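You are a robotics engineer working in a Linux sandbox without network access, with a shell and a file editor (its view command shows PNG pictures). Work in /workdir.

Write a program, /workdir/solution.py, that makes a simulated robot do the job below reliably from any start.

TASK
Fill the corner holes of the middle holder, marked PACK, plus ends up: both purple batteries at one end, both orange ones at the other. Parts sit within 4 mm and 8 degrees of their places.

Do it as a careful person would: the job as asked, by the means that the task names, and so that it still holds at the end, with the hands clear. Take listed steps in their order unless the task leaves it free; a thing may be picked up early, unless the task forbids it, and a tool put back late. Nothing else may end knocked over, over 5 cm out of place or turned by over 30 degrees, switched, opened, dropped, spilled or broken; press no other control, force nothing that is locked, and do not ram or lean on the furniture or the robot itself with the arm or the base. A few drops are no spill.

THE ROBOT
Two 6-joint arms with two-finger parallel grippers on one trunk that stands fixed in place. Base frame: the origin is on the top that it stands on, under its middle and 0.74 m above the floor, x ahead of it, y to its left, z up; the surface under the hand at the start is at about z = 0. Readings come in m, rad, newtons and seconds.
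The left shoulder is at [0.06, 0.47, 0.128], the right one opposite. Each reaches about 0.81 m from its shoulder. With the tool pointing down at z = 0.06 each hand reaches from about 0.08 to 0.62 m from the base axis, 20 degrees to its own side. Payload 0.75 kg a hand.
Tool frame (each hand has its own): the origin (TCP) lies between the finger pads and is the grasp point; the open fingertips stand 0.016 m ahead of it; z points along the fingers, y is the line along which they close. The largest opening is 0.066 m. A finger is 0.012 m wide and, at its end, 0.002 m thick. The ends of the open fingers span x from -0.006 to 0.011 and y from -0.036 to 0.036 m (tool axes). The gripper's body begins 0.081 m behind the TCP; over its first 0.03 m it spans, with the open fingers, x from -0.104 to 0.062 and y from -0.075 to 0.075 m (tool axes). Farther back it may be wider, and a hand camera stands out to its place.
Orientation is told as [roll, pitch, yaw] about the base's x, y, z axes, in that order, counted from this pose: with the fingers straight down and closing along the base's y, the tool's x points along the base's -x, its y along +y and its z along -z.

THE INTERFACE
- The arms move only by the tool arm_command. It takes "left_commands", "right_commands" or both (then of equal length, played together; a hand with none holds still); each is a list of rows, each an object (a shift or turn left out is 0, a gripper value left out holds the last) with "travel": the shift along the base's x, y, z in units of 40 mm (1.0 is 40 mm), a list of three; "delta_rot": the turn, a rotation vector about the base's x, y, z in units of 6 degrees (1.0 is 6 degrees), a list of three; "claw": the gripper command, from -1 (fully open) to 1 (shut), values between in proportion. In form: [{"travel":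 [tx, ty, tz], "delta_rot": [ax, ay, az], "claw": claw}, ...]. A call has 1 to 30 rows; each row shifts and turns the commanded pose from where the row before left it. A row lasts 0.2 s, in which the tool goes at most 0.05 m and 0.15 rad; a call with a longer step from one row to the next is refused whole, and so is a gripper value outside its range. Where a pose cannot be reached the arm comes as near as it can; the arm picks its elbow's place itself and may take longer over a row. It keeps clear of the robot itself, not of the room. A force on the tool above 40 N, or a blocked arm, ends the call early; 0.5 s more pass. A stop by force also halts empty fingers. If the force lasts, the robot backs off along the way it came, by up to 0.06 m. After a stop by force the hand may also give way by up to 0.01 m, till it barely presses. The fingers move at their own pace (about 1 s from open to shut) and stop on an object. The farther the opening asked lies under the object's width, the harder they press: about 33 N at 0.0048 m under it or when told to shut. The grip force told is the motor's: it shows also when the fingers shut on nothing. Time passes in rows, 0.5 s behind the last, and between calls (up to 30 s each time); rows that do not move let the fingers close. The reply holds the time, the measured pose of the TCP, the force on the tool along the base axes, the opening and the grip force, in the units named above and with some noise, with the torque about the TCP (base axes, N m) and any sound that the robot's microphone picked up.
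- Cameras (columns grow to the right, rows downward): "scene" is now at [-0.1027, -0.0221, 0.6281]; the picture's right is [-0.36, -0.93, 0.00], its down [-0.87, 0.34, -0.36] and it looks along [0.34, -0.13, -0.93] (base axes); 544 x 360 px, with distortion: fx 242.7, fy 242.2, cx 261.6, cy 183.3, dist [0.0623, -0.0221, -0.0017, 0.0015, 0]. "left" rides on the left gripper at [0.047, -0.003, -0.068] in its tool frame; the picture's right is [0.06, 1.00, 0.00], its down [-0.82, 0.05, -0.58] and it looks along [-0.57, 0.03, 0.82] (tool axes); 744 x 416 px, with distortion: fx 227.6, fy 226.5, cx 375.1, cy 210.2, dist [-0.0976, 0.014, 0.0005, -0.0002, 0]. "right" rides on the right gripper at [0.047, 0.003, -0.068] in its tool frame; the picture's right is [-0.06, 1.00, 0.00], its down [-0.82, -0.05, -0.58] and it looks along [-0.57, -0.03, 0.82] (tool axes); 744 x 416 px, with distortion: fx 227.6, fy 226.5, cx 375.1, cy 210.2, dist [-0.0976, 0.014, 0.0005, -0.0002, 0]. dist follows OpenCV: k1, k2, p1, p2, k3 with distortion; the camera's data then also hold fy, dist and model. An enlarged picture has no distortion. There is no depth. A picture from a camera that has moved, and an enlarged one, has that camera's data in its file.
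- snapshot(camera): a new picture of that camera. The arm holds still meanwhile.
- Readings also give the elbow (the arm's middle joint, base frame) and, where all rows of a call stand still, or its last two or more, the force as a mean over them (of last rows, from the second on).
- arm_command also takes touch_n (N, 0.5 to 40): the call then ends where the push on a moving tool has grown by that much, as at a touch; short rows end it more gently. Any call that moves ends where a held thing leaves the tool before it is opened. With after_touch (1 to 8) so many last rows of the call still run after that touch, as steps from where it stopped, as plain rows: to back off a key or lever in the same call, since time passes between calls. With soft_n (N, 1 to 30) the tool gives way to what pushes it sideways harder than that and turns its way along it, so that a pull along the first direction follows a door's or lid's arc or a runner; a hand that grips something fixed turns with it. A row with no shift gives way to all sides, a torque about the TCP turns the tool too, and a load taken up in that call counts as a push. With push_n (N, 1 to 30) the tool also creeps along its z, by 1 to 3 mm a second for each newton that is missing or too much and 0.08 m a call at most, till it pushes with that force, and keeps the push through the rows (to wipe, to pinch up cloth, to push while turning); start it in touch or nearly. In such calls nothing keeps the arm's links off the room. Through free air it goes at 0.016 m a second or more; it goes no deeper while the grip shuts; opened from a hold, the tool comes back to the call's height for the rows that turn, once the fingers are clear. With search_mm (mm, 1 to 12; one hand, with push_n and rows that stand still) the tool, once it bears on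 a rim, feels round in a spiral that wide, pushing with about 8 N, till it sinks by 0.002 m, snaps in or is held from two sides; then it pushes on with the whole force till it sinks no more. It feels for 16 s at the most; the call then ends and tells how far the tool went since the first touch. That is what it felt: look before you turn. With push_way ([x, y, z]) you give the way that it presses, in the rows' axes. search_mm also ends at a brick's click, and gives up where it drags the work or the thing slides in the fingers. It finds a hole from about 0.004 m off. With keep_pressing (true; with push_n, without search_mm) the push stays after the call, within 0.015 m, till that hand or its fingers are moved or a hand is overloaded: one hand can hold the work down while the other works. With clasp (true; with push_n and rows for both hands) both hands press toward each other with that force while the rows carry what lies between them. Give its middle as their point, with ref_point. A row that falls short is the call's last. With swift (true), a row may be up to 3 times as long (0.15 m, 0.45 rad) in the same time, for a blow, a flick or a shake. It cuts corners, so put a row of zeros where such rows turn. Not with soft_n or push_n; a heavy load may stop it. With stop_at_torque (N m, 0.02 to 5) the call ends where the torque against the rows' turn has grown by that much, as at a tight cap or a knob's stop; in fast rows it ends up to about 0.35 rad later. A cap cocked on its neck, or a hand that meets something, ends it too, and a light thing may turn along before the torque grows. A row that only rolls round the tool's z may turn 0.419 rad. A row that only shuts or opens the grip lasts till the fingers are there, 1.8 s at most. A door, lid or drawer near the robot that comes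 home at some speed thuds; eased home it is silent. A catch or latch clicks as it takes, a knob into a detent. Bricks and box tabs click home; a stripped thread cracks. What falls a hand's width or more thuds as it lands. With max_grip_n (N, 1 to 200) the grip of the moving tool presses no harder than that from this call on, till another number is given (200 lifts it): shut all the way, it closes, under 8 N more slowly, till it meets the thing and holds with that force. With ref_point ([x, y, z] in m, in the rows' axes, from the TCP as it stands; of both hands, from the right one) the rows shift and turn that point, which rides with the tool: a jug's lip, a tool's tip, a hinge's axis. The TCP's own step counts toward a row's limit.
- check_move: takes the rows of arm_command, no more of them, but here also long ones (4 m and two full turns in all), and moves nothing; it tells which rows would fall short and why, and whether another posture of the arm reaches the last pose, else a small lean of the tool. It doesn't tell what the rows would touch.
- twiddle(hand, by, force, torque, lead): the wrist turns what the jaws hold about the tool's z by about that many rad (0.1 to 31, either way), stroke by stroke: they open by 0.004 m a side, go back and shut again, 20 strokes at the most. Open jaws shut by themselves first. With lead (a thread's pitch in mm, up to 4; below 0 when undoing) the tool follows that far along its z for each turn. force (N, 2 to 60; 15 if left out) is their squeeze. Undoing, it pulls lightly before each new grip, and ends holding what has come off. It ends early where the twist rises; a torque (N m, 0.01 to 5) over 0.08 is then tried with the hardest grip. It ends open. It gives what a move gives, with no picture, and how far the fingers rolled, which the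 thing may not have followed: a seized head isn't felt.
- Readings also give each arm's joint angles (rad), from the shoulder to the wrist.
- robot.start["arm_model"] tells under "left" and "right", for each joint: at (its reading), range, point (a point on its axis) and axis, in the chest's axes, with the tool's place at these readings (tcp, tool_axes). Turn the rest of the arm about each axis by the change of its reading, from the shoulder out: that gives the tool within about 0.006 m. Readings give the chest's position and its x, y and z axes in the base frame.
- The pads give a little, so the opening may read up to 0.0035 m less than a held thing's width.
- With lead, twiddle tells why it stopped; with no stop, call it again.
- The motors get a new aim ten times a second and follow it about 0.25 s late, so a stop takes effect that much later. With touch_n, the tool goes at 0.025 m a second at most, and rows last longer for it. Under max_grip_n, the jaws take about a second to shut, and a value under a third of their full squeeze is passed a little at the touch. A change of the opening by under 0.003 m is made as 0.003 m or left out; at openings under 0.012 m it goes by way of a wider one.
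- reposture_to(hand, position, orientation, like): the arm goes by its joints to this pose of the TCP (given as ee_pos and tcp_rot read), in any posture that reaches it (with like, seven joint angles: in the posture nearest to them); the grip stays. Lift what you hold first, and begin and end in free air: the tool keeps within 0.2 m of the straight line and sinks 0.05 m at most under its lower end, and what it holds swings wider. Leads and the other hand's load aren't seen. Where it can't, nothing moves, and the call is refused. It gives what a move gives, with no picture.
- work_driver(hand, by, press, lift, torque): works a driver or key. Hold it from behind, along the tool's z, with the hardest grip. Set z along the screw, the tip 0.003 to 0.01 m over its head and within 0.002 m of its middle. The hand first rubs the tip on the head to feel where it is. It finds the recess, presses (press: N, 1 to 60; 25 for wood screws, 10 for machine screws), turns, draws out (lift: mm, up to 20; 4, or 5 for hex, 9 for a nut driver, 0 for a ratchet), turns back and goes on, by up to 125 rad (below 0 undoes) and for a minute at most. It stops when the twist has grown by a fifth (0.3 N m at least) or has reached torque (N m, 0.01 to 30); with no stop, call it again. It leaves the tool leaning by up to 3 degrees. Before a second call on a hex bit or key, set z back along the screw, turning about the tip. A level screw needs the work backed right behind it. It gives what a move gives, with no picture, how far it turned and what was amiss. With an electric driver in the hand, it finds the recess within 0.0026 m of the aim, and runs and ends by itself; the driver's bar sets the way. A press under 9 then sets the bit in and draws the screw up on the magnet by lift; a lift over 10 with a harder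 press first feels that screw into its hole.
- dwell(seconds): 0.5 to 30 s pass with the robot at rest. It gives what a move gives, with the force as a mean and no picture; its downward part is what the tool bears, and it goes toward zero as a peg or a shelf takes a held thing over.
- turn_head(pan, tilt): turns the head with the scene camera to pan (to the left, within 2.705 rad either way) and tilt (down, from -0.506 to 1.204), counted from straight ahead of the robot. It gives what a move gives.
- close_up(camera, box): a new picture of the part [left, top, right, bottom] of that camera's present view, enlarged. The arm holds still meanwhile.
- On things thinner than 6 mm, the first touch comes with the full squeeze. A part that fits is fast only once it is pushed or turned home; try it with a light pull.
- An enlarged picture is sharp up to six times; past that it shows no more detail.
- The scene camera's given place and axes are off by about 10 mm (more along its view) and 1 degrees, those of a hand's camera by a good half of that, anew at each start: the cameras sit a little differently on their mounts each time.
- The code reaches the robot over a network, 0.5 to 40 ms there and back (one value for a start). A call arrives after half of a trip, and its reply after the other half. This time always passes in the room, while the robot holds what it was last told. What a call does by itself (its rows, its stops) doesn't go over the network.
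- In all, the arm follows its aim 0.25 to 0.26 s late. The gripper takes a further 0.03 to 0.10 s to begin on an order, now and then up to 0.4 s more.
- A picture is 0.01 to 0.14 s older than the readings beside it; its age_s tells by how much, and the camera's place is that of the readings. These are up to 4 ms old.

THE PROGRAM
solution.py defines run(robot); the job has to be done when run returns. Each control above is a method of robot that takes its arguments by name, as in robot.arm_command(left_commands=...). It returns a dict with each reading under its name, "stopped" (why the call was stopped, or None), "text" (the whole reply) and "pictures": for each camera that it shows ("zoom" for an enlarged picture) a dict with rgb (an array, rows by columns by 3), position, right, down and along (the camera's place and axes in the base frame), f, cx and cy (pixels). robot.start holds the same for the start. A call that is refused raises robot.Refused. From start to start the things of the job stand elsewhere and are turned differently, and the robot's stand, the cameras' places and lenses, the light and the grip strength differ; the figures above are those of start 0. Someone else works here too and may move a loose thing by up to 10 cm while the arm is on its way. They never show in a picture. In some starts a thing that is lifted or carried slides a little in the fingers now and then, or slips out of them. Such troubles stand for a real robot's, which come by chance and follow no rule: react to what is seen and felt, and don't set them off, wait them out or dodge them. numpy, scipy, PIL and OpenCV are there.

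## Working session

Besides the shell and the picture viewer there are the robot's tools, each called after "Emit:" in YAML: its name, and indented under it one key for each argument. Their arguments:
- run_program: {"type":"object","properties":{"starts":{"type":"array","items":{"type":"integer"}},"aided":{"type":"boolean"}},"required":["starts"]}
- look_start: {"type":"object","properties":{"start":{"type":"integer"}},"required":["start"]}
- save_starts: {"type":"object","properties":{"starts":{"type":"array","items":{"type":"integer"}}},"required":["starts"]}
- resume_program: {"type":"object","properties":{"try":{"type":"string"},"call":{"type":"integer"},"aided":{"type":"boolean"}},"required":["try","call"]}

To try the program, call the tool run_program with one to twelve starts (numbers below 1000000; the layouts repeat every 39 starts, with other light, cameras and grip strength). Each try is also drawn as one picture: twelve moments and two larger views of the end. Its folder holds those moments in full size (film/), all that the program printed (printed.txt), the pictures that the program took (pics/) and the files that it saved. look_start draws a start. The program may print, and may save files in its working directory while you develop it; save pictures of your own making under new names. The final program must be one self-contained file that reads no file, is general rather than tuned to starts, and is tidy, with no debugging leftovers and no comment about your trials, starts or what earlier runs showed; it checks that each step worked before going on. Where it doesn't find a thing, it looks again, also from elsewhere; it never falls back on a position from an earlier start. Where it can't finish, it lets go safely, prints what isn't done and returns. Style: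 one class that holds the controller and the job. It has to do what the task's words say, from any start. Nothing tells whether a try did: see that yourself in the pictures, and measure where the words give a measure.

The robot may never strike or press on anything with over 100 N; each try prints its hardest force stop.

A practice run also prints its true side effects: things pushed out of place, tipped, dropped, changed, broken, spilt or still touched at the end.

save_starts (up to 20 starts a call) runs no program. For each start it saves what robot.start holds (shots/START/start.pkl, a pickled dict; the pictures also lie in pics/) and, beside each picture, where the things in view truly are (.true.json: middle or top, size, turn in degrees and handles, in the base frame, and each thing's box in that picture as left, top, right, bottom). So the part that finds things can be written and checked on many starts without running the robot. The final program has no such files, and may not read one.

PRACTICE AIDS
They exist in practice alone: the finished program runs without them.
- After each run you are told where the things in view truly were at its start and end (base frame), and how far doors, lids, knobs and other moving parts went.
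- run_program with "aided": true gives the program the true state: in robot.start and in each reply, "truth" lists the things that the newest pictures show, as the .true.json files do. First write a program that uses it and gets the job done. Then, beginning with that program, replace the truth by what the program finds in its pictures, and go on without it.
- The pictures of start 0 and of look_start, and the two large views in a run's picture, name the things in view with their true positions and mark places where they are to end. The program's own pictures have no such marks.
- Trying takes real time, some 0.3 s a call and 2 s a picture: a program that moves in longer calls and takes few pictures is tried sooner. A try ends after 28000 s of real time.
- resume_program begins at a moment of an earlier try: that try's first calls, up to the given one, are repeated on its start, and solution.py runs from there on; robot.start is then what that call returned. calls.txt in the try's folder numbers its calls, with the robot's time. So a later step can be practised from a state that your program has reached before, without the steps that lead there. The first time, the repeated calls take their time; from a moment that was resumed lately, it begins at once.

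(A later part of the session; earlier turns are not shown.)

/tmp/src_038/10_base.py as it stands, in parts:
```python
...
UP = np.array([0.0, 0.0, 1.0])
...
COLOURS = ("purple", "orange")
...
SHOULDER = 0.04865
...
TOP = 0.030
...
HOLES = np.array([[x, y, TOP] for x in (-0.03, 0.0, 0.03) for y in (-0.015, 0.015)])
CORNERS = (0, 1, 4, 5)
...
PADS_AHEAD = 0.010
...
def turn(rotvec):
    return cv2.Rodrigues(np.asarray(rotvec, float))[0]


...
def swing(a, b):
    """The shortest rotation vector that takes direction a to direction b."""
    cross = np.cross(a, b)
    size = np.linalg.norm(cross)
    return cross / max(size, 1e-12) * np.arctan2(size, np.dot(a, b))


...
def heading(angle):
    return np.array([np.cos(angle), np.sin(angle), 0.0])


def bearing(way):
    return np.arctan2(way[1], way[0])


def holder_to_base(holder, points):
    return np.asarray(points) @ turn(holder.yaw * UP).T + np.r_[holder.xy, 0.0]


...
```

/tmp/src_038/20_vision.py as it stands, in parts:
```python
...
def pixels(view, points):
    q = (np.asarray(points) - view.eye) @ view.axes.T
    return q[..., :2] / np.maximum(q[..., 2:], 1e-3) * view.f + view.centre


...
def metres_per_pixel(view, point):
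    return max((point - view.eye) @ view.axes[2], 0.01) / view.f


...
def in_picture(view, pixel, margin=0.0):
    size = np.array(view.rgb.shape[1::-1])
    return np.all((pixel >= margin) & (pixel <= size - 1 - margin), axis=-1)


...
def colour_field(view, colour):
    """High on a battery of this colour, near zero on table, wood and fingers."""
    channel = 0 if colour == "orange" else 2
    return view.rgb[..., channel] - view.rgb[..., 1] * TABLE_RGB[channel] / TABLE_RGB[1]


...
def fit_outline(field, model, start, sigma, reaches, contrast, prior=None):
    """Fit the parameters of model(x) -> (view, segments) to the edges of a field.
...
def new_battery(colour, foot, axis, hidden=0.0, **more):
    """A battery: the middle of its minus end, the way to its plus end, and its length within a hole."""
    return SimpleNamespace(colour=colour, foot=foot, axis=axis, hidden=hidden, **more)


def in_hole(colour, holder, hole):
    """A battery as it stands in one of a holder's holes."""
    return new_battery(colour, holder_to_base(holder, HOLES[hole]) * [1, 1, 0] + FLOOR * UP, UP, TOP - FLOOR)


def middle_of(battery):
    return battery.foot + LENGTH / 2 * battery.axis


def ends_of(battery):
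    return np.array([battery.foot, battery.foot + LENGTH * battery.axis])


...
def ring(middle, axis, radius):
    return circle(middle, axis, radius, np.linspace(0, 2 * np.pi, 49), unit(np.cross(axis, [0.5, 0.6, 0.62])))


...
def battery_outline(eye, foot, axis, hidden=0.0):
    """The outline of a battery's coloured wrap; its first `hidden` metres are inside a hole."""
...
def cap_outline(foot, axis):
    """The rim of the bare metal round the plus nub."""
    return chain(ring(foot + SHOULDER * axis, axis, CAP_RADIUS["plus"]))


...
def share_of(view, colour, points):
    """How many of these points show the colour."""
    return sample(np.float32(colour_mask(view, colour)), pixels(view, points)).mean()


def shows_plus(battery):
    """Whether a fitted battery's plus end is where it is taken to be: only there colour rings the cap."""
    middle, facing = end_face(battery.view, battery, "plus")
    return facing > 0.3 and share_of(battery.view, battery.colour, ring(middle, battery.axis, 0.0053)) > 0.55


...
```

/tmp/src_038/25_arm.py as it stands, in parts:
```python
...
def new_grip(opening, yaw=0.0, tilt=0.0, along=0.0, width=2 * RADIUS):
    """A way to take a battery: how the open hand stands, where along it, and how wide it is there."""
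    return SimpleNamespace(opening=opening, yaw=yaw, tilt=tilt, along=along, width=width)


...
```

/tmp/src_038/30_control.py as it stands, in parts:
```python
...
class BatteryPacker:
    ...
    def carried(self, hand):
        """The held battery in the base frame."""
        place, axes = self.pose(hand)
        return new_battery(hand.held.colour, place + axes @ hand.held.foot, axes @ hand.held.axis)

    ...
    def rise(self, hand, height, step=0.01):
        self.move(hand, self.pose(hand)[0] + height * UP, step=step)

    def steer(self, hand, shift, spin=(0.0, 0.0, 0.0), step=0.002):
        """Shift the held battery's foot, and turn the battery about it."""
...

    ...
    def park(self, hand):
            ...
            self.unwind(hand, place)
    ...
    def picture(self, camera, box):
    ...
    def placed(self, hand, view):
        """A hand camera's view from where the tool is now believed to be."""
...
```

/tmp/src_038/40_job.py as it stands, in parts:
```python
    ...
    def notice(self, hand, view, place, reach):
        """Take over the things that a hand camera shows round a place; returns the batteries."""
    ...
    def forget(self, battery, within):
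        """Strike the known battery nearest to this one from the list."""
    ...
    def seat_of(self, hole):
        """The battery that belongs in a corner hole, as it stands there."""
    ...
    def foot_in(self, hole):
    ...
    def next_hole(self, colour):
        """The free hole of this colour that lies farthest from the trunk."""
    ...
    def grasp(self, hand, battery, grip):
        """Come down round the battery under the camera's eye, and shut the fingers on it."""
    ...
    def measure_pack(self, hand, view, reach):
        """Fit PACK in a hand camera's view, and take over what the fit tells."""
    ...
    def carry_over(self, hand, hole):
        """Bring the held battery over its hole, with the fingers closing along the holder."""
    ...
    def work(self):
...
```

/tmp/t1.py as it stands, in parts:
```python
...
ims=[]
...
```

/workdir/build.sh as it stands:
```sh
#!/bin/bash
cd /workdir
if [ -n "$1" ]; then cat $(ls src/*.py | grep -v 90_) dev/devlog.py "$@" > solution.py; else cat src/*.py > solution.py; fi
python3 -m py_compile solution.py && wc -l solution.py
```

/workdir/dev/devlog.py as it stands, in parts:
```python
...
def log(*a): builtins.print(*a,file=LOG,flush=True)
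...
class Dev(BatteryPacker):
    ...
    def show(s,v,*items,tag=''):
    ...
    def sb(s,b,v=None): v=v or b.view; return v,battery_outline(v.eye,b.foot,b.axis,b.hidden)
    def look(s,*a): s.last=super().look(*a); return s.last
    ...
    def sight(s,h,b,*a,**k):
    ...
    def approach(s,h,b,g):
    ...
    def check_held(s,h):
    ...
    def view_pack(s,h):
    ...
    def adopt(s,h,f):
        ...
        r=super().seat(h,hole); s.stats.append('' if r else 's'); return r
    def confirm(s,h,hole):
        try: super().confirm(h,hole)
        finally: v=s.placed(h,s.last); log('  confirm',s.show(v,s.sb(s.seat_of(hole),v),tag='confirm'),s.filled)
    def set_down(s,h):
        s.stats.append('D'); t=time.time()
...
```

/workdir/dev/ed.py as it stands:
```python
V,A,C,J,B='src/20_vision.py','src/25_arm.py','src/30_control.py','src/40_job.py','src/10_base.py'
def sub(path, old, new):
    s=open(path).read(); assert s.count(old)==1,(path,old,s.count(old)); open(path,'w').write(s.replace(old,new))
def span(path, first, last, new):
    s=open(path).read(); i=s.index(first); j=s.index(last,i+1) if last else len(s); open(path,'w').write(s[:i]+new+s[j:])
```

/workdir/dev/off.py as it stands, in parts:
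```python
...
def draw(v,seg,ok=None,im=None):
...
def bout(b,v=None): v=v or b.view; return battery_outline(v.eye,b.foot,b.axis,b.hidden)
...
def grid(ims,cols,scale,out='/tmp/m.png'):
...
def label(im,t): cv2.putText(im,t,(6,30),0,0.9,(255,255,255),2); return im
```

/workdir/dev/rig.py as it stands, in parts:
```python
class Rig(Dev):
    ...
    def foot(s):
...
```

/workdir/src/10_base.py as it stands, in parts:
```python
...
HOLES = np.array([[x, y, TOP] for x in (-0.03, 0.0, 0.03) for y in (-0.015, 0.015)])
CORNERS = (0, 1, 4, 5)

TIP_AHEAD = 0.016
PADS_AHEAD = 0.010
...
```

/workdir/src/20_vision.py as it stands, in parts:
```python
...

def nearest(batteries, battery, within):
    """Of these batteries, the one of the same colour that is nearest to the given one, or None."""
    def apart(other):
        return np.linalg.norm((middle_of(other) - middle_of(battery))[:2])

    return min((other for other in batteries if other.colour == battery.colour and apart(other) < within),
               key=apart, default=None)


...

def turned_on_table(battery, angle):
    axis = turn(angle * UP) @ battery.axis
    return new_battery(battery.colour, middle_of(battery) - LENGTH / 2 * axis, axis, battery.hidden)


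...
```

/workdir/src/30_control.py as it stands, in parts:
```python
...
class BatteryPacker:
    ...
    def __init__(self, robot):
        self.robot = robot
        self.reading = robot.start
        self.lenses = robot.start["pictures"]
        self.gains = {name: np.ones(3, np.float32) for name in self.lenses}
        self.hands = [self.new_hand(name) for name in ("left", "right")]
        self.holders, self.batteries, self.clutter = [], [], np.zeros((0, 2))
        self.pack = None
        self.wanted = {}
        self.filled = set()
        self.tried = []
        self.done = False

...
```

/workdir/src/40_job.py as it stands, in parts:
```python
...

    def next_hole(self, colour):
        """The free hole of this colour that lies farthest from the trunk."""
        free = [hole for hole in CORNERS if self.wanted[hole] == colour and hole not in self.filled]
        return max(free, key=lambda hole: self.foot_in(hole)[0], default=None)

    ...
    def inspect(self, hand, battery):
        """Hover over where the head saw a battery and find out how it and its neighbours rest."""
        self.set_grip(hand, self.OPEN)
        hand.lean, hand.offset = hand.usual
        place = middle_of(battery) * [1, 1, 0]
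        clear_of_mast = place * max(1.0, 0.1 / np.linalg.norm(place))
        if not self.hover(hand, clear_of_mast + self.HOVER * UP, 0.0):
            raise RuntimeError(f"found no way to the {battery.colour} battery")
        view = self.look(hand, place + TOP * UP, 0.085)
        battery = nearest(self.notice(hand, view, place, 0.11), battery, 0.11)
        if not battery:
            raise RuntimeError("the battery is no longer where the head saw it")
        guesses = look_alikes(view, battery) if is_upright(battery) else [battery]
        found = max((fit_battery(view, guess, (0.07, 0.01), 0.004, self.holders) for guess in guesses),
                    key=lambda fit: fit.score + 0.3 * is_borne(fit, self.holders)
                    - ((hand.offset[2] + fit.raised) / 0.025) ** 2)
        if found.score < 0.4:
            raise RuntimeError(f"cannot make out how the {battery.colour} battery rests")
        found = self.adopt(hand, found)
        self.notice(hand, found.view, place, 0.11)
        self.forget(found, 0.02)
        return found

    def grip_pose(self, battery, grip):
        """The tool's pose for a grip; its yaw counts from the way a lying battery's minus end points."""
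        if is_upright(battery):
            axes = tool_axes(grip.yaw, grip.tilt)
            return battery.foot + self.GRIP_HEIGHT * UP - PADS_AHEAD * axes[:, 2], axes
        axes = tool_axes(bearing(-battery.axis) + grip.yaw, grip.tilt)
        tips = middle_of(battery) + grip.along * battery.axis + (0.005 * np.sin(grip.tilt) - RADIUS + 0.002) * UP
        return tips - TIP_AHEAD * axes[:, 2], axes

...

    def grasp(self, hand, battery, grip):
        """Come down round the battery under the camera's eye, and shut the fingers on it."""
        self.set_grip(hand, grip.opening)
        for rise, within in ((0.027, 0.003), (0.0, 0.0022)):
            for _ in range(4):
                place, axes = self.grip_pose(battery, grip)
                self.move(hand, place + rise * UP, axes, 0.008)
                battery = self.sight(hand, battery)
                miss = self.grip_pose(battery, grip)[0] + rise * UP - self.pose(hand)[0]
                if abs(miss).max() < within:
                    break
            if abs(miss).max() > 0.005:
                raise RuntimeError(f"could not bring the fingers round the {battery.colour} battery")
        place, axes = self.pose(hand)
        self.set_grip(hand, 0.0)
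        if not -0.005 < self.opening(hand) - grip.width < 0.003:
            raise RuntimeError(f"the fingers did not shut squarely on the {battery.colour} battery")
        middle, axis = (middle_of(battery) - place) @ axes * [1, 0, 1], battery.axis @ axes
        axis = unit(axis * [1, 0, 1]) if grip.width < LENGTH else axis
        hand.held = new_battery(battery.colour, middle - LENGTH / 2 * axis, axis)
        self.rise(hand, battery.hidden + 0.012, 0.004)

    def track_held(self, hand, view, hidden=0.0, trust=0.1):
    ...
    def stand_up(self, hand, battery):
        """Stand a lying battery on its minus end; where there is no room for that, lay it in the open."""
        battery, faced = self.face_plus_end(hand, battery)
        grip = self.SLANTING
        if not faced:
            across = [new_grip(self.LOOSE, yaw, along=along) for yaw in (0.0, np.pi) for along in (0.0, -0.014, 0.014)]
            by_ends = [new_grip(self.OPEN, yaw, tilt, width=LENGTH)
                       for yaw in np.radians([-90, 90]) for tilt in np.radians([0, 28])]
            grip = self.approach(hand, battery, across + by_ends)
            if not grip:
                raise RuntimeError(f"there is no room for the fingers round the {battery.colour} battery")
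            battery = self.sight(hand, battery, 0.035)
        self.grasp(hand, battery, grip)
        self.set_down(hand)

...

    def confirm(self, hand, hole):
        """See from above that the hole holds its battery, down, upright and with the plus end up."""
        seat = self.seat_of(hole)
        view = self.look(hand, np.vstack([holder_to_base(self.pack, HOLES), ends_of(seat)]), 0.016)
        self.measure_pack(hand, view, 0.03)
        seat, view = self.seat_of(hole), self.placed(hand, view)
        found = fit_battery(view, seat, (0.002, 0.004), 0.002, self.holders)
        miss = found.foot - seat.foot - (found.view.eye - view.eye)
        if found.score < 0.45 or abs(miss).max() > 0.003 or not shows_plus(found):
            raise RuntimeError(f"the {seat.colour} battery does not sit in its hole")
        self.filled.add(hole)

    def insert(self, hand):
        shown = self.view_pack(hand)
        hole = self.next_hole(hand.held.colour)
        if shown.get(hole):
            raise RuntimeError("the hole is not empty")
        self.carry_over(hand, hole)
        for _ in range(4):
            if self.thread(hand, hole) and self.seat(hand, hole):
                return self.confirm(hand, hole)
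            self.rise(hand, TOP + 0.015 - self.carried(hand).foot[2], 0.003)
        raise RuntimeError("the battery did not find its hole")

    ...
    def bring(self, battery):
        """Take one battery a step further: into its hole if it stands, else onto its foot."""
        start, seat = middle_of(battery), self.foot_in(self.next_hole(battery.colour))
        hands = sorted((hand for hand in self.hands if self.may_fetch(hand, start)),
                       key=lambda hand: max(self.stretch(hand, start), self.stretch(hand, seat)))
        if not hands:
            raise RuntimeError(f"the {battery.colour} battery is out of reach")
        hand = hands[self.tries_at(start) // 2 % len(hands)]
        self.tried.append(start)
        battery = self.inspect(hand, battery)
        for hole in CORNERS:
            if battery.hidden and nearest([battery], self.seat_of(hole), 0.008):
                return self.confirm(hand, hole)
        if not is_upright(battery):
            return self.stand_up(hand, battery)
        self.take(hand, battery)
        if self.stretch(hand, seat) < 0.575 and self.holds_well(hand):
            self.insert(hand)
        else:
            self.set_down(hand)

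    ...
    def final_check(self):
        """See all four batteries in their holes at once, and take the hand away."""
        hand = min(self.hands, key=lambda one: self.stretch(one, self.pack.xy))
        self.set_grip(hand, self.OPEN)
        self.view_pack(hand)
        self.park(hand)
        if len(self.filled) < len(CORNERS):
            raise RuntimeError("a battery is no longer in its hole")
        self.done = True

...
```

```bash
cd /workdir && cat > /tmp/c2.py <<'EOF'
exec(open('/workdir/dev/off.py').read())
import os,time
def fit_seated(view, seat):
    """The battery in a hole, where it may lean; the view has been put right by the holder."""
    def place(x):
        axis = turn([x[0], x[1], 0.0]) @ UP
        return seat.foot + x[2:] + seat.hidden * (UP - axis), axis

    def model(x):
        return view, np.vstack([battery_outline(view.eye, *place(x), seat.hidden), cap_outline(*place(x))])

    field = colour_field(view, seat.colour)
    reaches = np.geomspace(0.002, 0.0005, 6) / metres_per_pixel(view, middle_of(seat))
    leans = [np.zeros(3)] + [0.14 * heading(angle) for angle in np.radians(range(0, 360, 60))]
    x, on_edge = max((fit_outline(field, model, np.r_[lean, 0.0, 0.0], [0.1, 0.1, SG[0], SG[0], SG[1]], reaches, 6.0,
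                                  np.zeros(5)) for lean in leans), key=lambda fit: fit[1].mean())
    return new_battery(seat.colour, *place(x), seat.hidden, score=on_edge.mean(), view=view, x=x)
SG=[float(a) for a in sys.argv[1:3]]
rows=[];ims=[]
t=time.time()
for f in sorted(glob.glob('/tmp/seated/*.pkl')):
    for name,last,h in pickle.load(open(f,'rb')):
        v=h.view; v.rgb=v.rgb.astype(np.float32)
        for hole in CORNERS:
            for col in COLOURS:
                seat=in_hole(col,h,hole); top=ring(seat.foot+SHOULDER*UP,UP,.0055)
                if share_of(v,col,top)>.25 and in_picture(v,pixels(v,top),8).all():
                    b=fit_seated(v,seat); lean=np.degrees(np.arccos(b.axis[2]))
                    leaning='27340' in name and col=='orange'
                    rows.append((leaning,last,lean,b.score,shows_plus(b),*b.x[2:]*1e3,*np.degrees(b.x[:2])))
                    if leaning or lean>3.5 or b.score<.5 or not shows_plus(b):
                        print(name[14:],hole,col,last,f'lean {lean:.1f} score {b.score:.2f} pack {h.score:.2f}',b.x[2:]*1e3,shows_plus(b))
                        im=draw(v,np.vstack([bout(b),cap_outline(b.foot,b.axis)])); c=np.int32(pixels(v,top).mean(0)); 
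                        im=cv2.getRectSubPix(im,(240,240),(float(c[0]),float(c[1]))); ims.append(label(im,f'{lean:.1f} {b.score:.2f}'))
rows=np.array(rows,float); print(len(rows),(time.time()-t)/len(rows))
for last in (0,1):
    r=rows[(rows[:,0]==0)&(rows[:,1]==last)]
    print(last,len(r),'lean pct',np.percentile(r[:,2],[50,90,99,100]),'score',np.percentile(r[:,3],[0,1,10,50]),'mean',r[:,5:].mean(0),'sd',r[:,5:].std(0))
grid(ims[:30],6,1.0)
EOF
python3 /tmp/c2.py 0.0005 0.001
```

```text
035_start23720/pics/079_zoom.png 1 purple False lean 5.3 score 0.08 pack 0.99 [-0.02 -0.11 -0.29] False
035_start23720/pics/198_zoom.png 4 purple False lean 1.6 score 0.46 pack 1.00 [ 0.09  0.15 -0.25] True
035_start23760/pics/176_zoom.png 4 purple False lean 1.1 score 0.44 pack 0.99 [ 0.34  0.2  -0.87] True
035_start23760/pics/227_zoom.png 5 purple False lean 2.1 score 0.54 pack 0.74 [-0.33  0.05 -0.12] False
035_start23760/pics/241_zoom.png 0 orange True lean 4.6 score 0.86 pack 1.00 [-0.08  0.62 -0.82] True
035_start23800/pics/237_zoom.png 1 orange True lean 4.0 score 0.95 pack 1.00 [1.23 0.45 0.08] True
036_start23920/pics/236_zoom.png 0 orange True lean 5.1 score 1.00 pack 1.00 [-0.44  1.06  0.4 ] True
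036_start24000/pics/075_zoom.png 1 purple False lean 6.0 score 0.06 pack 0.99 [-0.09 -0.09 -0.36] False
036_start24080/pics/268_zoom.png 4 purple True lean 3.6 score 0.86 pack 1.00 [-0.39 -0.79 -0.79] True
036_start24200/pics/250_zoom.png 4 purple True lean 5.2 score 1.00 pack 1.00 [-0.7  -1.16 -0.16] True
036_start24280/pics/244_zoom.png 5 purple False lean 2.7 score 0.43 pack 0.71 [-0.18  0.19 -0.3 ] False
037_start24400/pics/231_zoom.png 5 purple False lean 2.0 score 0.37 pack 0.70 [ 0.21  0.41 -0.2 ] False
037_start24440/pics/248_zoom.png 1 orange True lean 3.6 score 0.88 pack 1.00 [ 1.08  0.19 -0.27] True
037_start24680/pics/251_zoom.png 1 orange True lean 3.7 score 0.99 pack 0.99 [0.08 1.49 0.01] True
037_start24760/pics/071_zoom.png 1 purple False lean 5.6 score 0.07 pack 0.99 [-0.06 -0.1  -0.32] False
038_start24840/pics/242_zoom.png 5 purple False lean 2.0 score 0.44 pack 0.72 [-0.25 -0.23 -0.21] False
038_start27300/pics/285_zoom.png 4 purple True lean 3.8 score 0.93 pack 1.00 [-0.96 -0.54 -0.  ] True
038_start27340/pics/166_zoom.png 1 orange False lean 10.5 score 0.34 pack 0.97 [ 0.13 -0.82  0.58] True
038_start27340/pics/184_zoom.png 1 orange False lean 8.2 score 0.81 pack 0.98 [ 0.14 -0.5  -0.13] True
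038_start27340/pics/199_zoom.png 1 orange False lean 8.1 score 0.85 pack 0.98 [ 0.16 -0.46 -0.11] True
038_start27340/pics/215_zoom.png 1 orange False lean 7.6 score 0.91 pack 0.98 [ 0.19 -0.32  0.16] True
038_start27340/pics/244_zoom.png 1 orange False lean 6.4 score 0.94 pack 1.00 [ 0.12  0.09 -0.09] True
038_start27340/pics/269_zoom.png 1 orange False lean 7.8 score 0.84 pack 0.98 [ 0.24 -0.39  0.05] True
038_start27340/pics/291_zoom.png 1 orange False lean 8.3 score 0.87 pack 0.99 [ 0.15 -0.57 -0.12] True
038_start27620/pics/243_zoom.png 5 purple False lean 2.0 score 0.39 pack 0.70 [-0.29 -0.11 -0.17] False
532 0.16003069259170302
0 371 lean pct [0.95 2.2  3.03 6.03] score [0.06 0.38 0.62 0.84] mean [-0.09  0.06 -0.35  0.35  0.72] sd [0.24 0.42 0.3  0.9  0.67]
1 154 lean pct [1.56 3.09 4.83 5.2 ] score [0.57 0.6  0.71 0.85] mean [ 0.04 -0.03 -0.44  0.54  0.4 ] sd [0.34 0.35 0.3  1.49 1.15]
```

View /tmp/m.png

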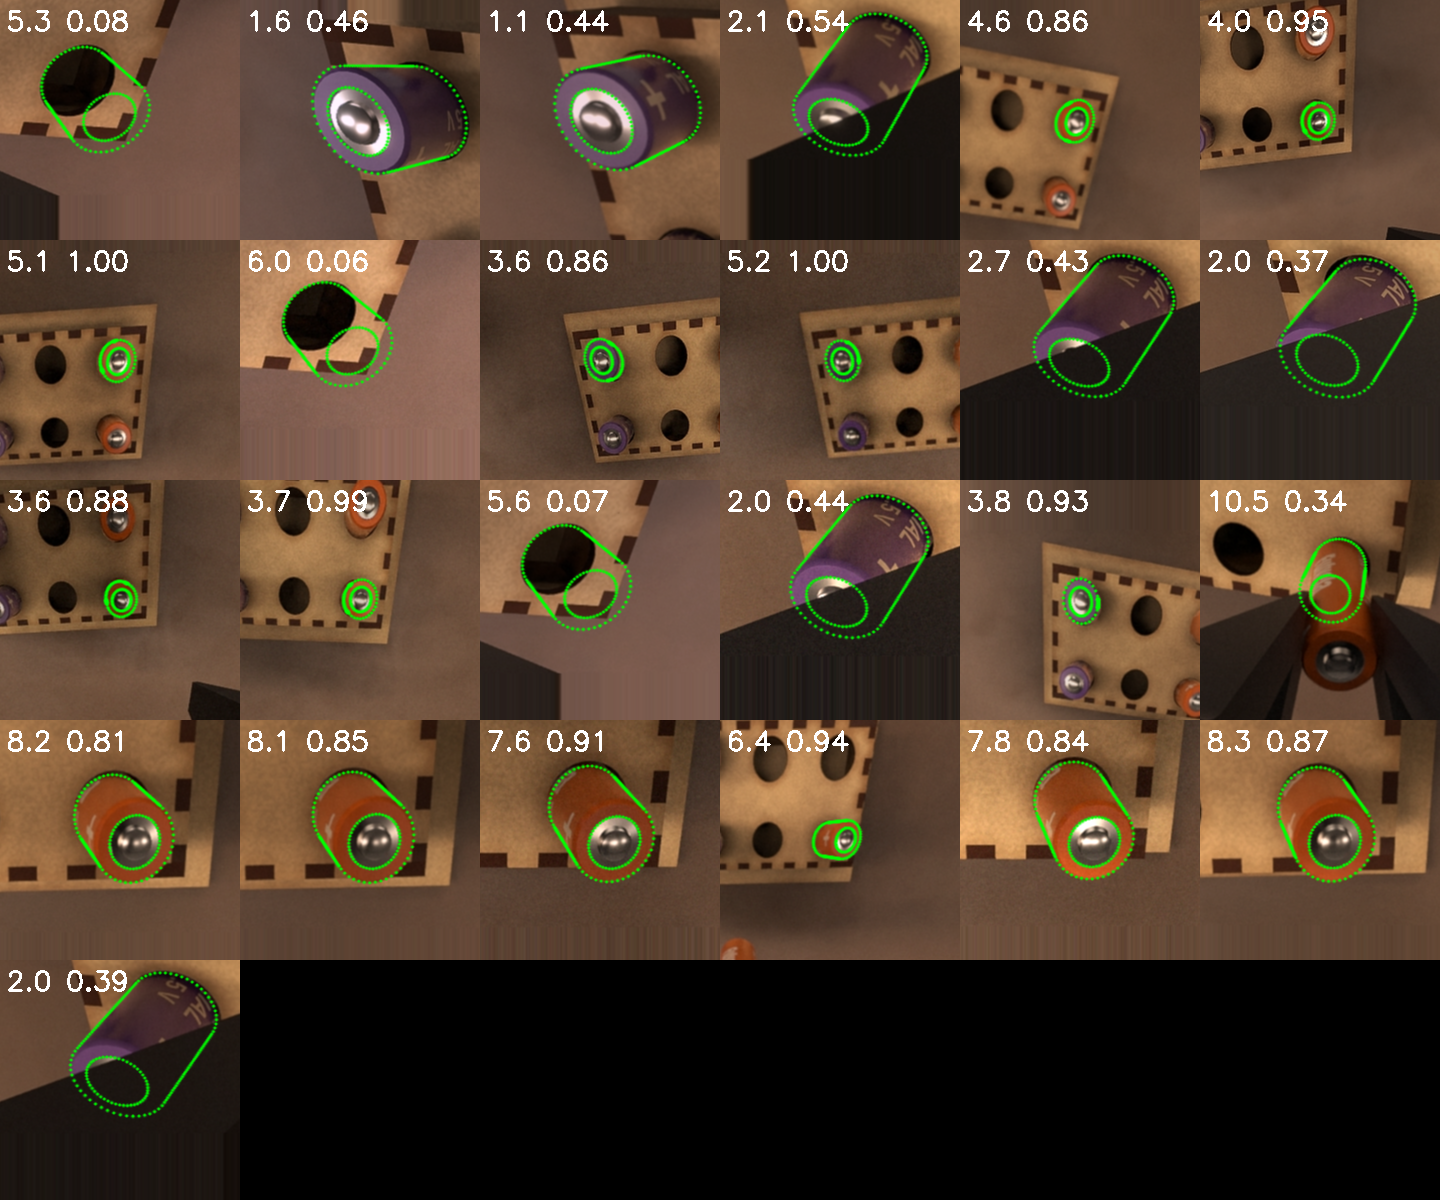

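```bash
cd /workdir && cat > /tmp/e.py <<'EOF'
exec(open('dev/ed.py').read())
import glob
def where(text):
    fs=[f for f in glob.glob('src/*.py') if text in open(f).read()]; assert len(fs)==1,(text,fs); return fs[0]
def rep(old,new): sub(where(old),old,new)

rep('''def nearest(batteries, battery, within):''','''def is_askew(battery):
    return battery.axis[2] < np.cos(MOST_LEAN)


def nearest(batteries, battery, within):''')
rep('''CORNERS = (0, 1, 4, 5)
''','''CORNERS = (0, 1, 4, 5)
MOST_LEAN = np.radians(5)
''')
rep('''def turned_on_table(battery, angle):''','''def fit_seated(view, seat):
    """The battery in a hole, where it may lean; the view has been put right by the holder."""
    def place(x):
        axis = turn([x[0], x[1], 0.0]) @ UP
        return seat.foot + x[2:] + seat.hidden * (UP - axis), axis

    def model(x):
        return view, np.vstack([battery_outline(view.eye, *place(x), seat.hidden), cap_outline(*place(x))])

    field, sigma = colour_field(view, seat.colour), [0.1, 0.1, 0.0005, 0.0005, 0.001]
    reaches = np.geomspace(0.002, 0.0005, 6) / metres_per_pixel(view, middle_of(seat))
    leans = [np.zeros(3)] + [0.14 * heading(angle) for angle in np.radians(range(0, 360, 60))]
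    x, on_edge = max((fit_outline(field, model, np.r_[lean, 0.0, 0.0], sigma, reaches, 6.0, np.zeros(5))
                      for lean in leans), key=lambda fit: fit[1].mean())
    return new_battery(seat.colour, *place(x), seat.hidden, score=on_edge.mean(), view=view)


def turned_on_table(battery, angle):''')
rep('''        self.filled = set()
''','''        self.filled, self.doubted = set(), set()
''')
rep('''    def next_hole(self, colour):
        """The free hole of this colour that lies farthest from the trunk."""
        free = [hole for hole in CORNERS if self.wanted[hole] == colour and hole not in self.filled]
''','''    def next_hole(self, colour, taken=()):
        """The free hole of this colour that lies farthest from the trunk."""
        free = [hole for hole in CORNERS if self.wanted[hole] == colour and hole not in self.filled.union(taken)]
''')
rep('''        found = self.adopt(hand, found)
        self.notice(hand, found.view, place, 0.11)
        self.forget(found, 0.02)
''','''        if not found.hidden:  # in a hole it may lean, and then does not tell the camera's lean
            found = self.adopt(hand, found)
            self.notice(hand, found.view, place, 0.11)
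        self.forget(found, 0.02)
''')
rep('''battery.foot + self.GRIP_HEIGHT * UP - PADS_AHEAD''','''battery.foot + self.GRIP_HEIGHT * battery.axis - PADS_AHEAD''')
rep('''    def grasp(self, hand, battery, grip):
        """Come down round the battery under the camera's eye, and shut the fingers on it."""''',
'''    def grasp(self, hand, battery, grip, lift=0.012):
        """Come down round the battery under the camera's eye, shut the fingers on it and lift it."""''')
rep('''        self.rise(hand, battery.hidden + 0.012, 0.004)
''','''        self.rise(hand, lift, 0.004)
''')
rep('''        self.grasp(hand, battery, grip)
        if not self.check_held(hand):''','''        self.grasp(hand, battery, grip, battery.hidden + 0.012)
        if not self.check_held(hand):''')
span(where('    def confirm(self'),'    def confirm(self','        self.carry_over(hand, hole)\n','''    def measure_seated(self, hand, hole):
        """The battery that is down in a corner hole with its plus end up, measured against PACK, or None."""
        view = self.look(hand, np.vstack([holder_to_base(self.pack, HOLES), ends_of(self.seat_of(hole))]), 0.016)
        self.measure_pack(hand, view, 0.03)
        seat = self.seat_of(hole)
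        found = fit_seated(self.placed(hand, view), seat)
        in_place = abs(middle_of(found) - middle_of(seat)).max() < 0.003
        return found if found.score > 0.4 and in_place and shows_plus(found) else None

    def straighten(self, hand, hole, battery):
        """Shut the fingers along the way a battery leans, with PACK in the camera's view, and seat it anew."""
        yaws = bearing(battery.axis) + np.radians([90, -90, 65, -65, 115, -115])
        to_pack = np.r_[self.pack.xy, 0.0] - self.foot_in(hole)
        grips = [new_grip(self.STRADDLE, yaw) for yaw in yaws if heading(yaw) @ to_pack < 0.02]
        grip = self.approach(hand, battery, grips)
        if not grip:
            raise RuntimeError(f"there is no room to straighten the {battery.colour} battery")
        self.grasp(hand, self.sight(hand, battery, 0.025), grip)
        if not self.seat(hand, hole):
            raise RuntimeError(f"the {battery.colour} battery came out of its hole")

    def confirm(self, hand, hole):
        """Count a hole as filled once its battery is seen to stand straight in it."""
        self.filled.discard(hole)
        battery = self.measure_seated(hand, hole)
        for _ in range(2):
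            if battery and is_askew(battery):
                self.straighten(hand, hole, battery)
                battery = self.measure_seated(hand, hole)
        if not battery or is_askew(battery):
            raise RuntimeError(f"the {self.wanted[hole]} battery does not sit well in its hole")
        self.filled.add(hole)

    def insert(self, hand):
        shown = self.view_pack(hand)
        hole = self.next_hole(hand.held.colour, [hole for hole, colour in shown.items() if colour])
        if hole is None:
            raise RuntimeError(f"no hole is empty for the {hand.held.colour} battery")
        self.doubted.discard(hole)
''')
rep('''        """Take one battery a step further: into its hole if it stands, else onto its foot."""
''','''        """Take one battery a step further: into its hole if it stands, else onto its foot.

        One that already stands in its hole is checked once; if that fails, it is taken out the next time.
        """
''')
rep('''        for hole in CORNERS:
            if battery.hidden and nearest([battery], self.seat_of(hole), 0.008):
                return self.confirm(hand, hole)
''','''        for hole in set(CORNERS) - self.doubted:
            if battery.hidden and nearest([battery], self.seat_of(hole), 0.008):
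                self.doubted.add(hole)
                return self.confirm(hand, hole)
''')
rep('''        """See all four batteries in their holes at once, and take the hand away."""''','''        """See all four batteries stand straight in their holes, and take the hand away."""''')
rep('''        self.view_pack(hand)
        self.park(hand)
        if len(self.filled) < len(CORNERS):
            raise RuntimeError("a battery is no longer in its hole")
        self.done = True
''','''        self.view_pack(hand)
        if len(self.filled) < len(CORNERS):
            raise RuntimeError("a battery is no longer in its hole")
        for hole in CORNERS:
            battery = self.measure_seated(hand, hole)
            if battery and is_askew(battery):
                return self.confirm(hand, hole)
        self.park(hand)
        self.done = True
''')
sub('dev/devlog.py','''    def confirm(s,h,hole):
        try: super().confirm(h,hole)
        finally: v=s.placed(h,s.last); log('  confirm',s.show(v,s.sb(s.seat_of(hole),v),tag='confirm'),s.filled)
''','''    def picture(s,c,box):
        r=s.robot.close_up; 
        class P:
            def __getattr__(_,k): return getattr(real,k)
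            def close_up(_,**k): q=real.close_up(**k); s.truth=q.get('truth') or []; return q
        real=s.robot; s.robot=P()
        try: return super().picture(c,box)
        finally: s.robot=real
    def measure_seated(s,h,hole):
        b=super().measure_seated(h,hole); v=s.placed(h,s.last)
        tr=[(t['name'][0],t['tilt']) for t in s.truth if 'batt' in t['name'] and np.linalg.norm(np.array(t['centre'][:2])-s.foot_in(hole)[:2])<.018]
        log('  seated',hole,s.show(v,s.sb(b or s.seat_of(hole),v),tag='seated'),b and f'lean {np.degrees(np.arccos(b.axis[2])):.1f} to {np.degrees(bearing(b.axis)):.0f} score {b.score:.2f}',f'pack {s.hs:.2f}','true',tr); return b
    def straighten(s,h,hole,b):
        s.stats.append('R'); log('  STRAIGHTEN',hole); return super().straighten(h,hole,b)
''')
EOF
python3 /tmp/e.py && cat > dev/askew.py <<'EOF'
# dev harness: leaves seated batteries leaning, to practise righting them
class AskewDev(Dev):
    ROUNDS=16
    def __init__(s,robot):
        super().__init__(robot); s.rng=np.random.default_rng(int(robot.start['pictures']['scene']['rgb'].sum())+SEED)
        s.todo=set(CORNERS); s.mode=None; s.hole=None
    def seat(s,h,hole):
        s.hole=hole
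        try: return super().seat(h,hole)
        finally: s.hole=None
    def let_go(s,h,opening):
        if s.hole in s.todo:
            s.todo.discard(s.hole); way=s.rng.uniform(0,2*np.pi); ang=np.radians(s.rng.uniform(7,13))
            s.mode=str(s.rng.choice(MODES)); log('ASKEW',s.hole,round(np.degrees(way)),round(np.degrees(ang)),s.mode); s.stats.append('['+s.mode+']')
            axis=np.cos(ang)*UP+np.sin(ang)*heading(way); b=s.carried(h); depth=TOP-b.foot[2]
            s.steer(h,-depth*(axis-b.axis)*[1,1,0]+0.0*UP,swing(b.axis,axis)); s.steer(h,-0.003*UP)
        super().let_go(h,opening)
    def confirm(s,h,hole):
        mode,s.mode=s.mode,None
        if mode=='pull': s.doubted.add(hole)
        if mode in('round','pull'): raise RuntimeError('harness')
        if mode=='final': return s.filled.add(hole)
        return super().confirm(h,hole)
SEED=1; MODES=['now','round','final','pull']
def run(robot):
    s=AskewDev(robot); s.work(); print(''.join(s.stats),s.notes,'Fmax',s.fmax)
EOF
./build.sh dev/askew.py
```

```text
1797 solution.py
```

Emit:
run_program:
  starts: [2,8,14,27]
  aided: true

```text
start 2: the program ran to its end; ended at 444 s after 472 calls; force stops 0; side effects: none; picture: runs/040_start2/film.png
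truly, at the start (base frame, m): purple battery middle [0.111, -0.068, 0.056], turned -70.0 degrees; purple battery middle [0.211, -0.139, 0.025], turned -169.0 degrees; orange battery middle [0.219, -0.086, 0.025], turned -1.0 degrees; orange battery middle [0.205, 0.045, 0.025], turned 176.0 degrees; small stock bin middle [0.5, 0.23, 0.035], turned -93.0 degrees; pack holder middle [0.11, -0.05, 0.015], turned -90.0 degrees; lithium rack middle [0.11, 0.21, 0.015], turned -90.0 degrees; alkaline rack middle [0.11, -0.31, 0.015], turned -90.0 degrees; small stock bin middle [0.5, 0.37, 0.035], turned -88.0 degrees
truly, at the end (base frame, m): purple battery middle [0.123, -0.083, 0.028], turned -71.0 degrees; purple battery middle [0.093, -0.083, 0.028], turned 140.0 degrees; orange battery middle [0.123, -0.021, 0.028], turned -8.0 degrees; orange battery middle [0.092, -0.022, 0.028], turned 170.0 degrees; small stock bin middle [0.5, 0.37, 0.035], turned -88.0 degrees; alkaline rack middle [0.11, -0.31, 0.015], turned -90.0 degrees; small stock bin middle [0.5, 0.23, 0.035], turned -93.0 degrees; lithium rack middle [0.11, 0.21, 0.015], turned -90.0 degrees
Done: all four corner holes of PACK hold their batteries, plus ends up.
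+[round]!R+[pull]!!++[pull]!+++[pull]!+ {'harness': 4, "the left camera's view does not agree with the arm's readings": 1} Fmax 16

start 8: the program ran to its end; ended at 362 s after 401 calls; force stops 0; side effects: none; picture: runs/040_start8/film.png
truly, at the start (base frame, m): purple battery middle [0.111, 0.032, 0.056], turned -70.0 degrees; purple battery middle [0.029, -0.269, 0.025], turned 46.0 degrees; orange battery middle [0.037, 0.13, 0.025], turned -106.0 degrees; orange battery middle [0.208, 0.134, 0.025], turned -142.0 degrees; small stock bin middle [0.5, 0.33, 0.035], turned -93.0 degrees; pack holder middle [0.11, 0.05, 0.015], turned -90.0 degrees; alkaline rack middle [0.11, -0.21, 0.015], turned -90.0 degrees; lithium rack middle [0.11, 0.31, 0.015], turned -90.0 degrees; small stock bin middle [0.5, 0.47, 0.035], turned -88.0 degrees
truly, at the end (base frame, m): purple battery middle [0.13, 0.026, 0.028], turned -62.0 degrees; purple battery middle [0.1, 0.025, 0.028], turned 42.0 degrees; orange battery middle [0.098, 0.085, 0.028], turned -101.0 degrees; orange battery middle [0.128, 0.087, 0.028], turned -133.0 degrees; small stock bin middle [0.5, 0.47, 0.035], turned -88.0 degrees; small stock bin middle [0.5, 0.33, 0.035], turned -93.0 degrees; lithium rack middle [0.11, 0.31, 0.015], turned -90.0 degrees; alkaline rack middle [0.11, -0.21, 0.015], turned -90.0 degrees
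Done: all four corner holes of PACK hold their batteries, plus ends up.
+[pull]!++[round]!R!++[now]R+[now]R {'harness': 2, 'there is no room to straighten the purple battery': 1} Fmax 13

start 14: the program ran to its end; ended at 253 s after 281 calls; force stops 0; side effects: none; picture: runs/040_start14/film.png
truly, at the start (base frame, m): purple battery middle [0.111, -0.068, 0.056], turned -70.0 degrees; purple battery middle [0.219, -0.055, 0.025], turned 54.0 degrees; orange battery middle [0.243, 0.164, 0.025], turned 23.0 degrees; orange battery middle [0.021, 0.199, 0.025], turned -85.0 degrees; small stock bin middle [0.5, 0.23, 0.035], turned -93.0 degrees; small stock bin middle [0.5, 0.37, 0.035], turned -88.0 degrees; pack holder middle [0.11, -0.05, 0.015], turned -90.0 degrees; lithium rack middle [0.11, 0.21, 0.015], turned -90.0 degrees; alkaline rack middle [0.11, -0.31, 0.015], turned -90.0 degrees
truly, at the end (base frame, m): purple battery middle [0.126, -0.083, 0.028], turned -58.0 degrees; purple battery middle [0.095, -0.086, 0.028], turned 47.0 degrees; orange battery middle [0.093, -0.025, 0.028], turned 29.0 degrees; orange battery middle [0.123, -0.023, 0.028], turned -85.0 degrees; small stock bin middle [0.5, 0.37, 0.035], turned -88.0 degrees; alkaline rack middle [0.11, -0.31, 0.015], turned -90.0 degrees; small stock bin middle [0.5, 0.23, 0.035], turned -93.0 degrees; lithium rack middle [0.11, 0.21, 0.015], turned -90.0 degrees
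Done: all four corner holes of PACK hold their batteries, plus ends up.
+[final]+[final]+[now]+[round]!+ {'harness': 1} Fmax 12

start 27: the program ran to its end; ended at 357 s after 401 calls; force stops 0; side effects: none; picture: runs/040_start27/film.png
truly, at the start (base frame, m): purple battery middle [0.111, 0.032, 0.056], turned -70.0 degrees; purple battery middle [0.185, -0.226, 0.025], turned -38.0 degrees; orange battery middle [0.105, 0.173, 0.025], turned -79.0 degrees; orange battery middle [0.037, 0.272, 0.025], turned 90.0 degrees; small stock bin middle [0.5, 0.47, 0.035], turned -88.0 degrees; small stock bin middle [0.5, 0.33, 0.035], turned -93.0 degrees; lithium rack middle [0.11, 0.31, 0.015], turned -90.0 degrees; alkaline rack middle [0.11, -0.21, 0.015], turned -90.0 degrees
truly, at the end (base frame, m): purple battery middle [0.127, 0.025, 0.028], turned -66.0 degrees; purple battery middle [0.096, 0.024, 0.028], turned -43.0 degrees; orange battery middle [0.096, 0.085, 0.028], turned -78.0 degrees; orange battery middle [0.126, 0.085, 0.028], turned 99.0 degrees; small stock bin middle [0.5, 0.47, 0.035], turned -88.0 degrees; small stock bin middle [0.5, 0.33, 0.035], turned -93.0 degrees; lithium rack middle [0.11, 0.31, 0.015], turned -90.0 degrees; alkaline rack middle [0.11, -0.21, 0.015], turned -90.0 degrees
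Done: all four corner holes of PACK hold their batteries, plus ends up.
+[round]!R+[round]!R+[pull]!++[pull]!+ {'harness': 4} Fmax 14
```

```bash
cd /workdir && for s in 2 8 14 27; do echo "--- $s"; grep "ASKEW\|seated\|STRAIGHTEN\|SETBACK\|FORCE" runs/040_start$s/log.txt | cut -c1-150; done
```

```text
--- 2
ASKEW 0 248 10 round
SETBACK harness #14 ['attempt', 'one_round', 'bring', 'insert', 'confirm']
  seated 0 #17 lean 9.7 to -103 score 0.78 pack 0.90 true [('p', 9)]
  STRAIGHTEN 0
  seated 0 #22 lean 1.0 to -14 score 0.96 pack 0.92 true [('p', 0)]
ASKEW 1 260 12 pull
SETBACK harness #36 ['attempt', 'one_round', 'bring', 'insert', 'confirm']
SETBACK the left camera's view does not agree with the arm's readings #40 ['attempt', 'one_round', 'bring', 'take', 'grasp', 'sight', 'sight', 'adopt'
  seated 0 #57 lean 0.6 to 7 score 0.84 pack 0.84 true [('p', 0)]
ASKEW 4 179 11 pull
SETBACK harness #71 ['attempt', 'one_round', 'bring', 'insert', 'confirm']
  seated 4 #86 lean 1.6 to 0 score 0.84 pack 0.80 true [('o', 0)]
  seated 1 #100 lean 1.0 to -9 score 0.91 pack 0.92 true [('p', 0)]
ASKEW 5 99 8 pull
SETBACK harness #116 ['attempt', 'one_round', 'bring', 'insert', 'confirm']
  seated 5 #130 lean 1.5 to -12 score 0.89 pack 0.89 true [('o', 0)]
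  seated 0 #133 lean 1.0 to -60 score 0.76 pack 1.00 true [('p', 0)]
  seated 1 #134 lean 1.1 to -46 score 0.70 pack 0.98 true [('p', 0)]
  seated 4 #135 lean 1.3 to -7 score 0.81 pack 0.98 true [('o', 0)]
  seated 5 #136 lean 0.8 to -106 score 0.90 pack 0.99 true [('o', 0)]
--- 8
ASKEW 0 40 10 pull
SETBACK harness #15 ['attempt', 'one_round', 'bring', 'insert', 'confirm']
  seated 0 #32 lean 0.7 to -10 score 0.82 pack 0.91 true [('p', 0)]
ASKEW 1 172 11 round
SETBACK harness #51 ['attempt', 'one_round', 'bring', 'insert', 'confirm']
  seated 1 #54 lean 9.4 to -178 score 0.72 pack 0.92 true [('p', 10)]
  STRAIGHTEN 1
SETBACK there is no room to straighten the purple battery #55 ['attempt', 'one_round', 'bring', 'confirm', 'confirm', 'straighten', 'straighten']
  seated 1 #78 lean 0.5 to 25 score 0.92 pack 0.91 true [('p', 0)]
ASKEW 4 99 12 now
  seated 4 #92 lean 11.1 to 94 score 0.89 pack 0.85 true [('o', 11)]
  STRAIGHTEN 4
  seated 4 #97 lean 1.2 to 22 score 0.78 pack 0.89 true [('o', 0)]
ASKEW 5 104 8 now
  seated 5 #111 lean 5.3 to 108 score 0.88 pack 0.90 true [('o', 5)]
  STRAIGHTEN 5
  seated 5 #117 lean 0.9 to 24 score 0.80 pack 0.90 true [('o', 0)]
  seated 0 #120 lean 2.5 to -34 score 0.72 pack 0.98 true [('p', 0)]
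  seated 1 #121 lean 0.9 to -12 score 0.65 pack 0.98 true [('p', 0)]
  seated 4 #122 lean 1.9 to 11 score 0.74 pack 0.98 true [('o', 0)]
  seated 5 #123 lean 1.8 to -53 score 0.80 pack 0.98 true [('o', 0)]
--- 14
ASKEW 0 265 12 final
ASKEW 1 342 12 final
ASKEW 4 218 8 now
  seated 4 #42 lean 1.5 to 19 score 0.83 pack 0.89 true [('o', 0)]
ASKEW 5 15 8 round
SETBACK harness #58 ['attempt', 'one_round', 'bring', 'insert', 'confirm']
  seated 5 #73 lean 1.5 to -0 score 0.89 pack 0.88 true [('o', 0)]
  seated 0 #76 lean 0.4 to -70 score 0.82 pack 0.99 true [('p', 0)]
  seated 1 #77 lean 1.3 to -69 score 0.72 pack 0.99 true [('p', 0)]
  seated 4 #78 lean 0.4 to 24 score 0.79 pack 0.99 true [('o', 0)]
  seated 5 #79 lean 3.5 to -52 score 1.00 pack 0.99 true [('o', 0)]
--- 27
ASKEW 0 14 10 round
SETBACK harness #16 ['attempt', 'one_round', 'bring', 'insert', 'confirm']
  seated 0 #19 lean 12.0 to 14 score 0.91 pack 0.92 true [('p', 10)]
  STRAIGHTEN 0
  seated 0 #24 lean 1.7 to -49 score 0.97 pack 0.92 true [('p', 0)]
ASKEW 1 130 8 round
SETBACK harness #41 ['attempt', 'one_round', 'bring', 'insert', 'confirm']
  seated 1 #44 lean 5.6 to 119 score 0.72 pack 0.94 true [('p', 6)]
  STRAIGHTEN 1
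  seated 1 #50 lean 0.7 to 2 score 0.86 pack 0.89 true [('p', 0)]
ASKEW 4 216 11 pull
SETBACK harness #64 ['attempt', 'one_round', 'bring', 'insert', 'confirm']
  seated 4 #79 lean 1.9 to 10 score 0.78 pack 0.89 true [('o', 0)]
ASKEW 5 82 8 pull
SETBACK harness #93 ['attempt', 'one_round', 'bring', 'insert', 'confirm']
  seated 5 #112 lean 0.9 to 13 score 0.86 pack 0.90 true [('o', 0)]
  seated 0 #115 lean 0.6 to -48 score 0.74 pack 0.99 true [('p', 0)]
  seated 1 #116 lean 0.5 to -75 score 0.61 pack 0.99 true [('p', 0)]
  seated 4 #117 lean 0.6 to -45 score 0.74 pack 0.99 true [('o', 0)]
  seated 5 #118 lean 1.3 to -36 score 0.81 pack 0.99 true [('o', 0)]
```

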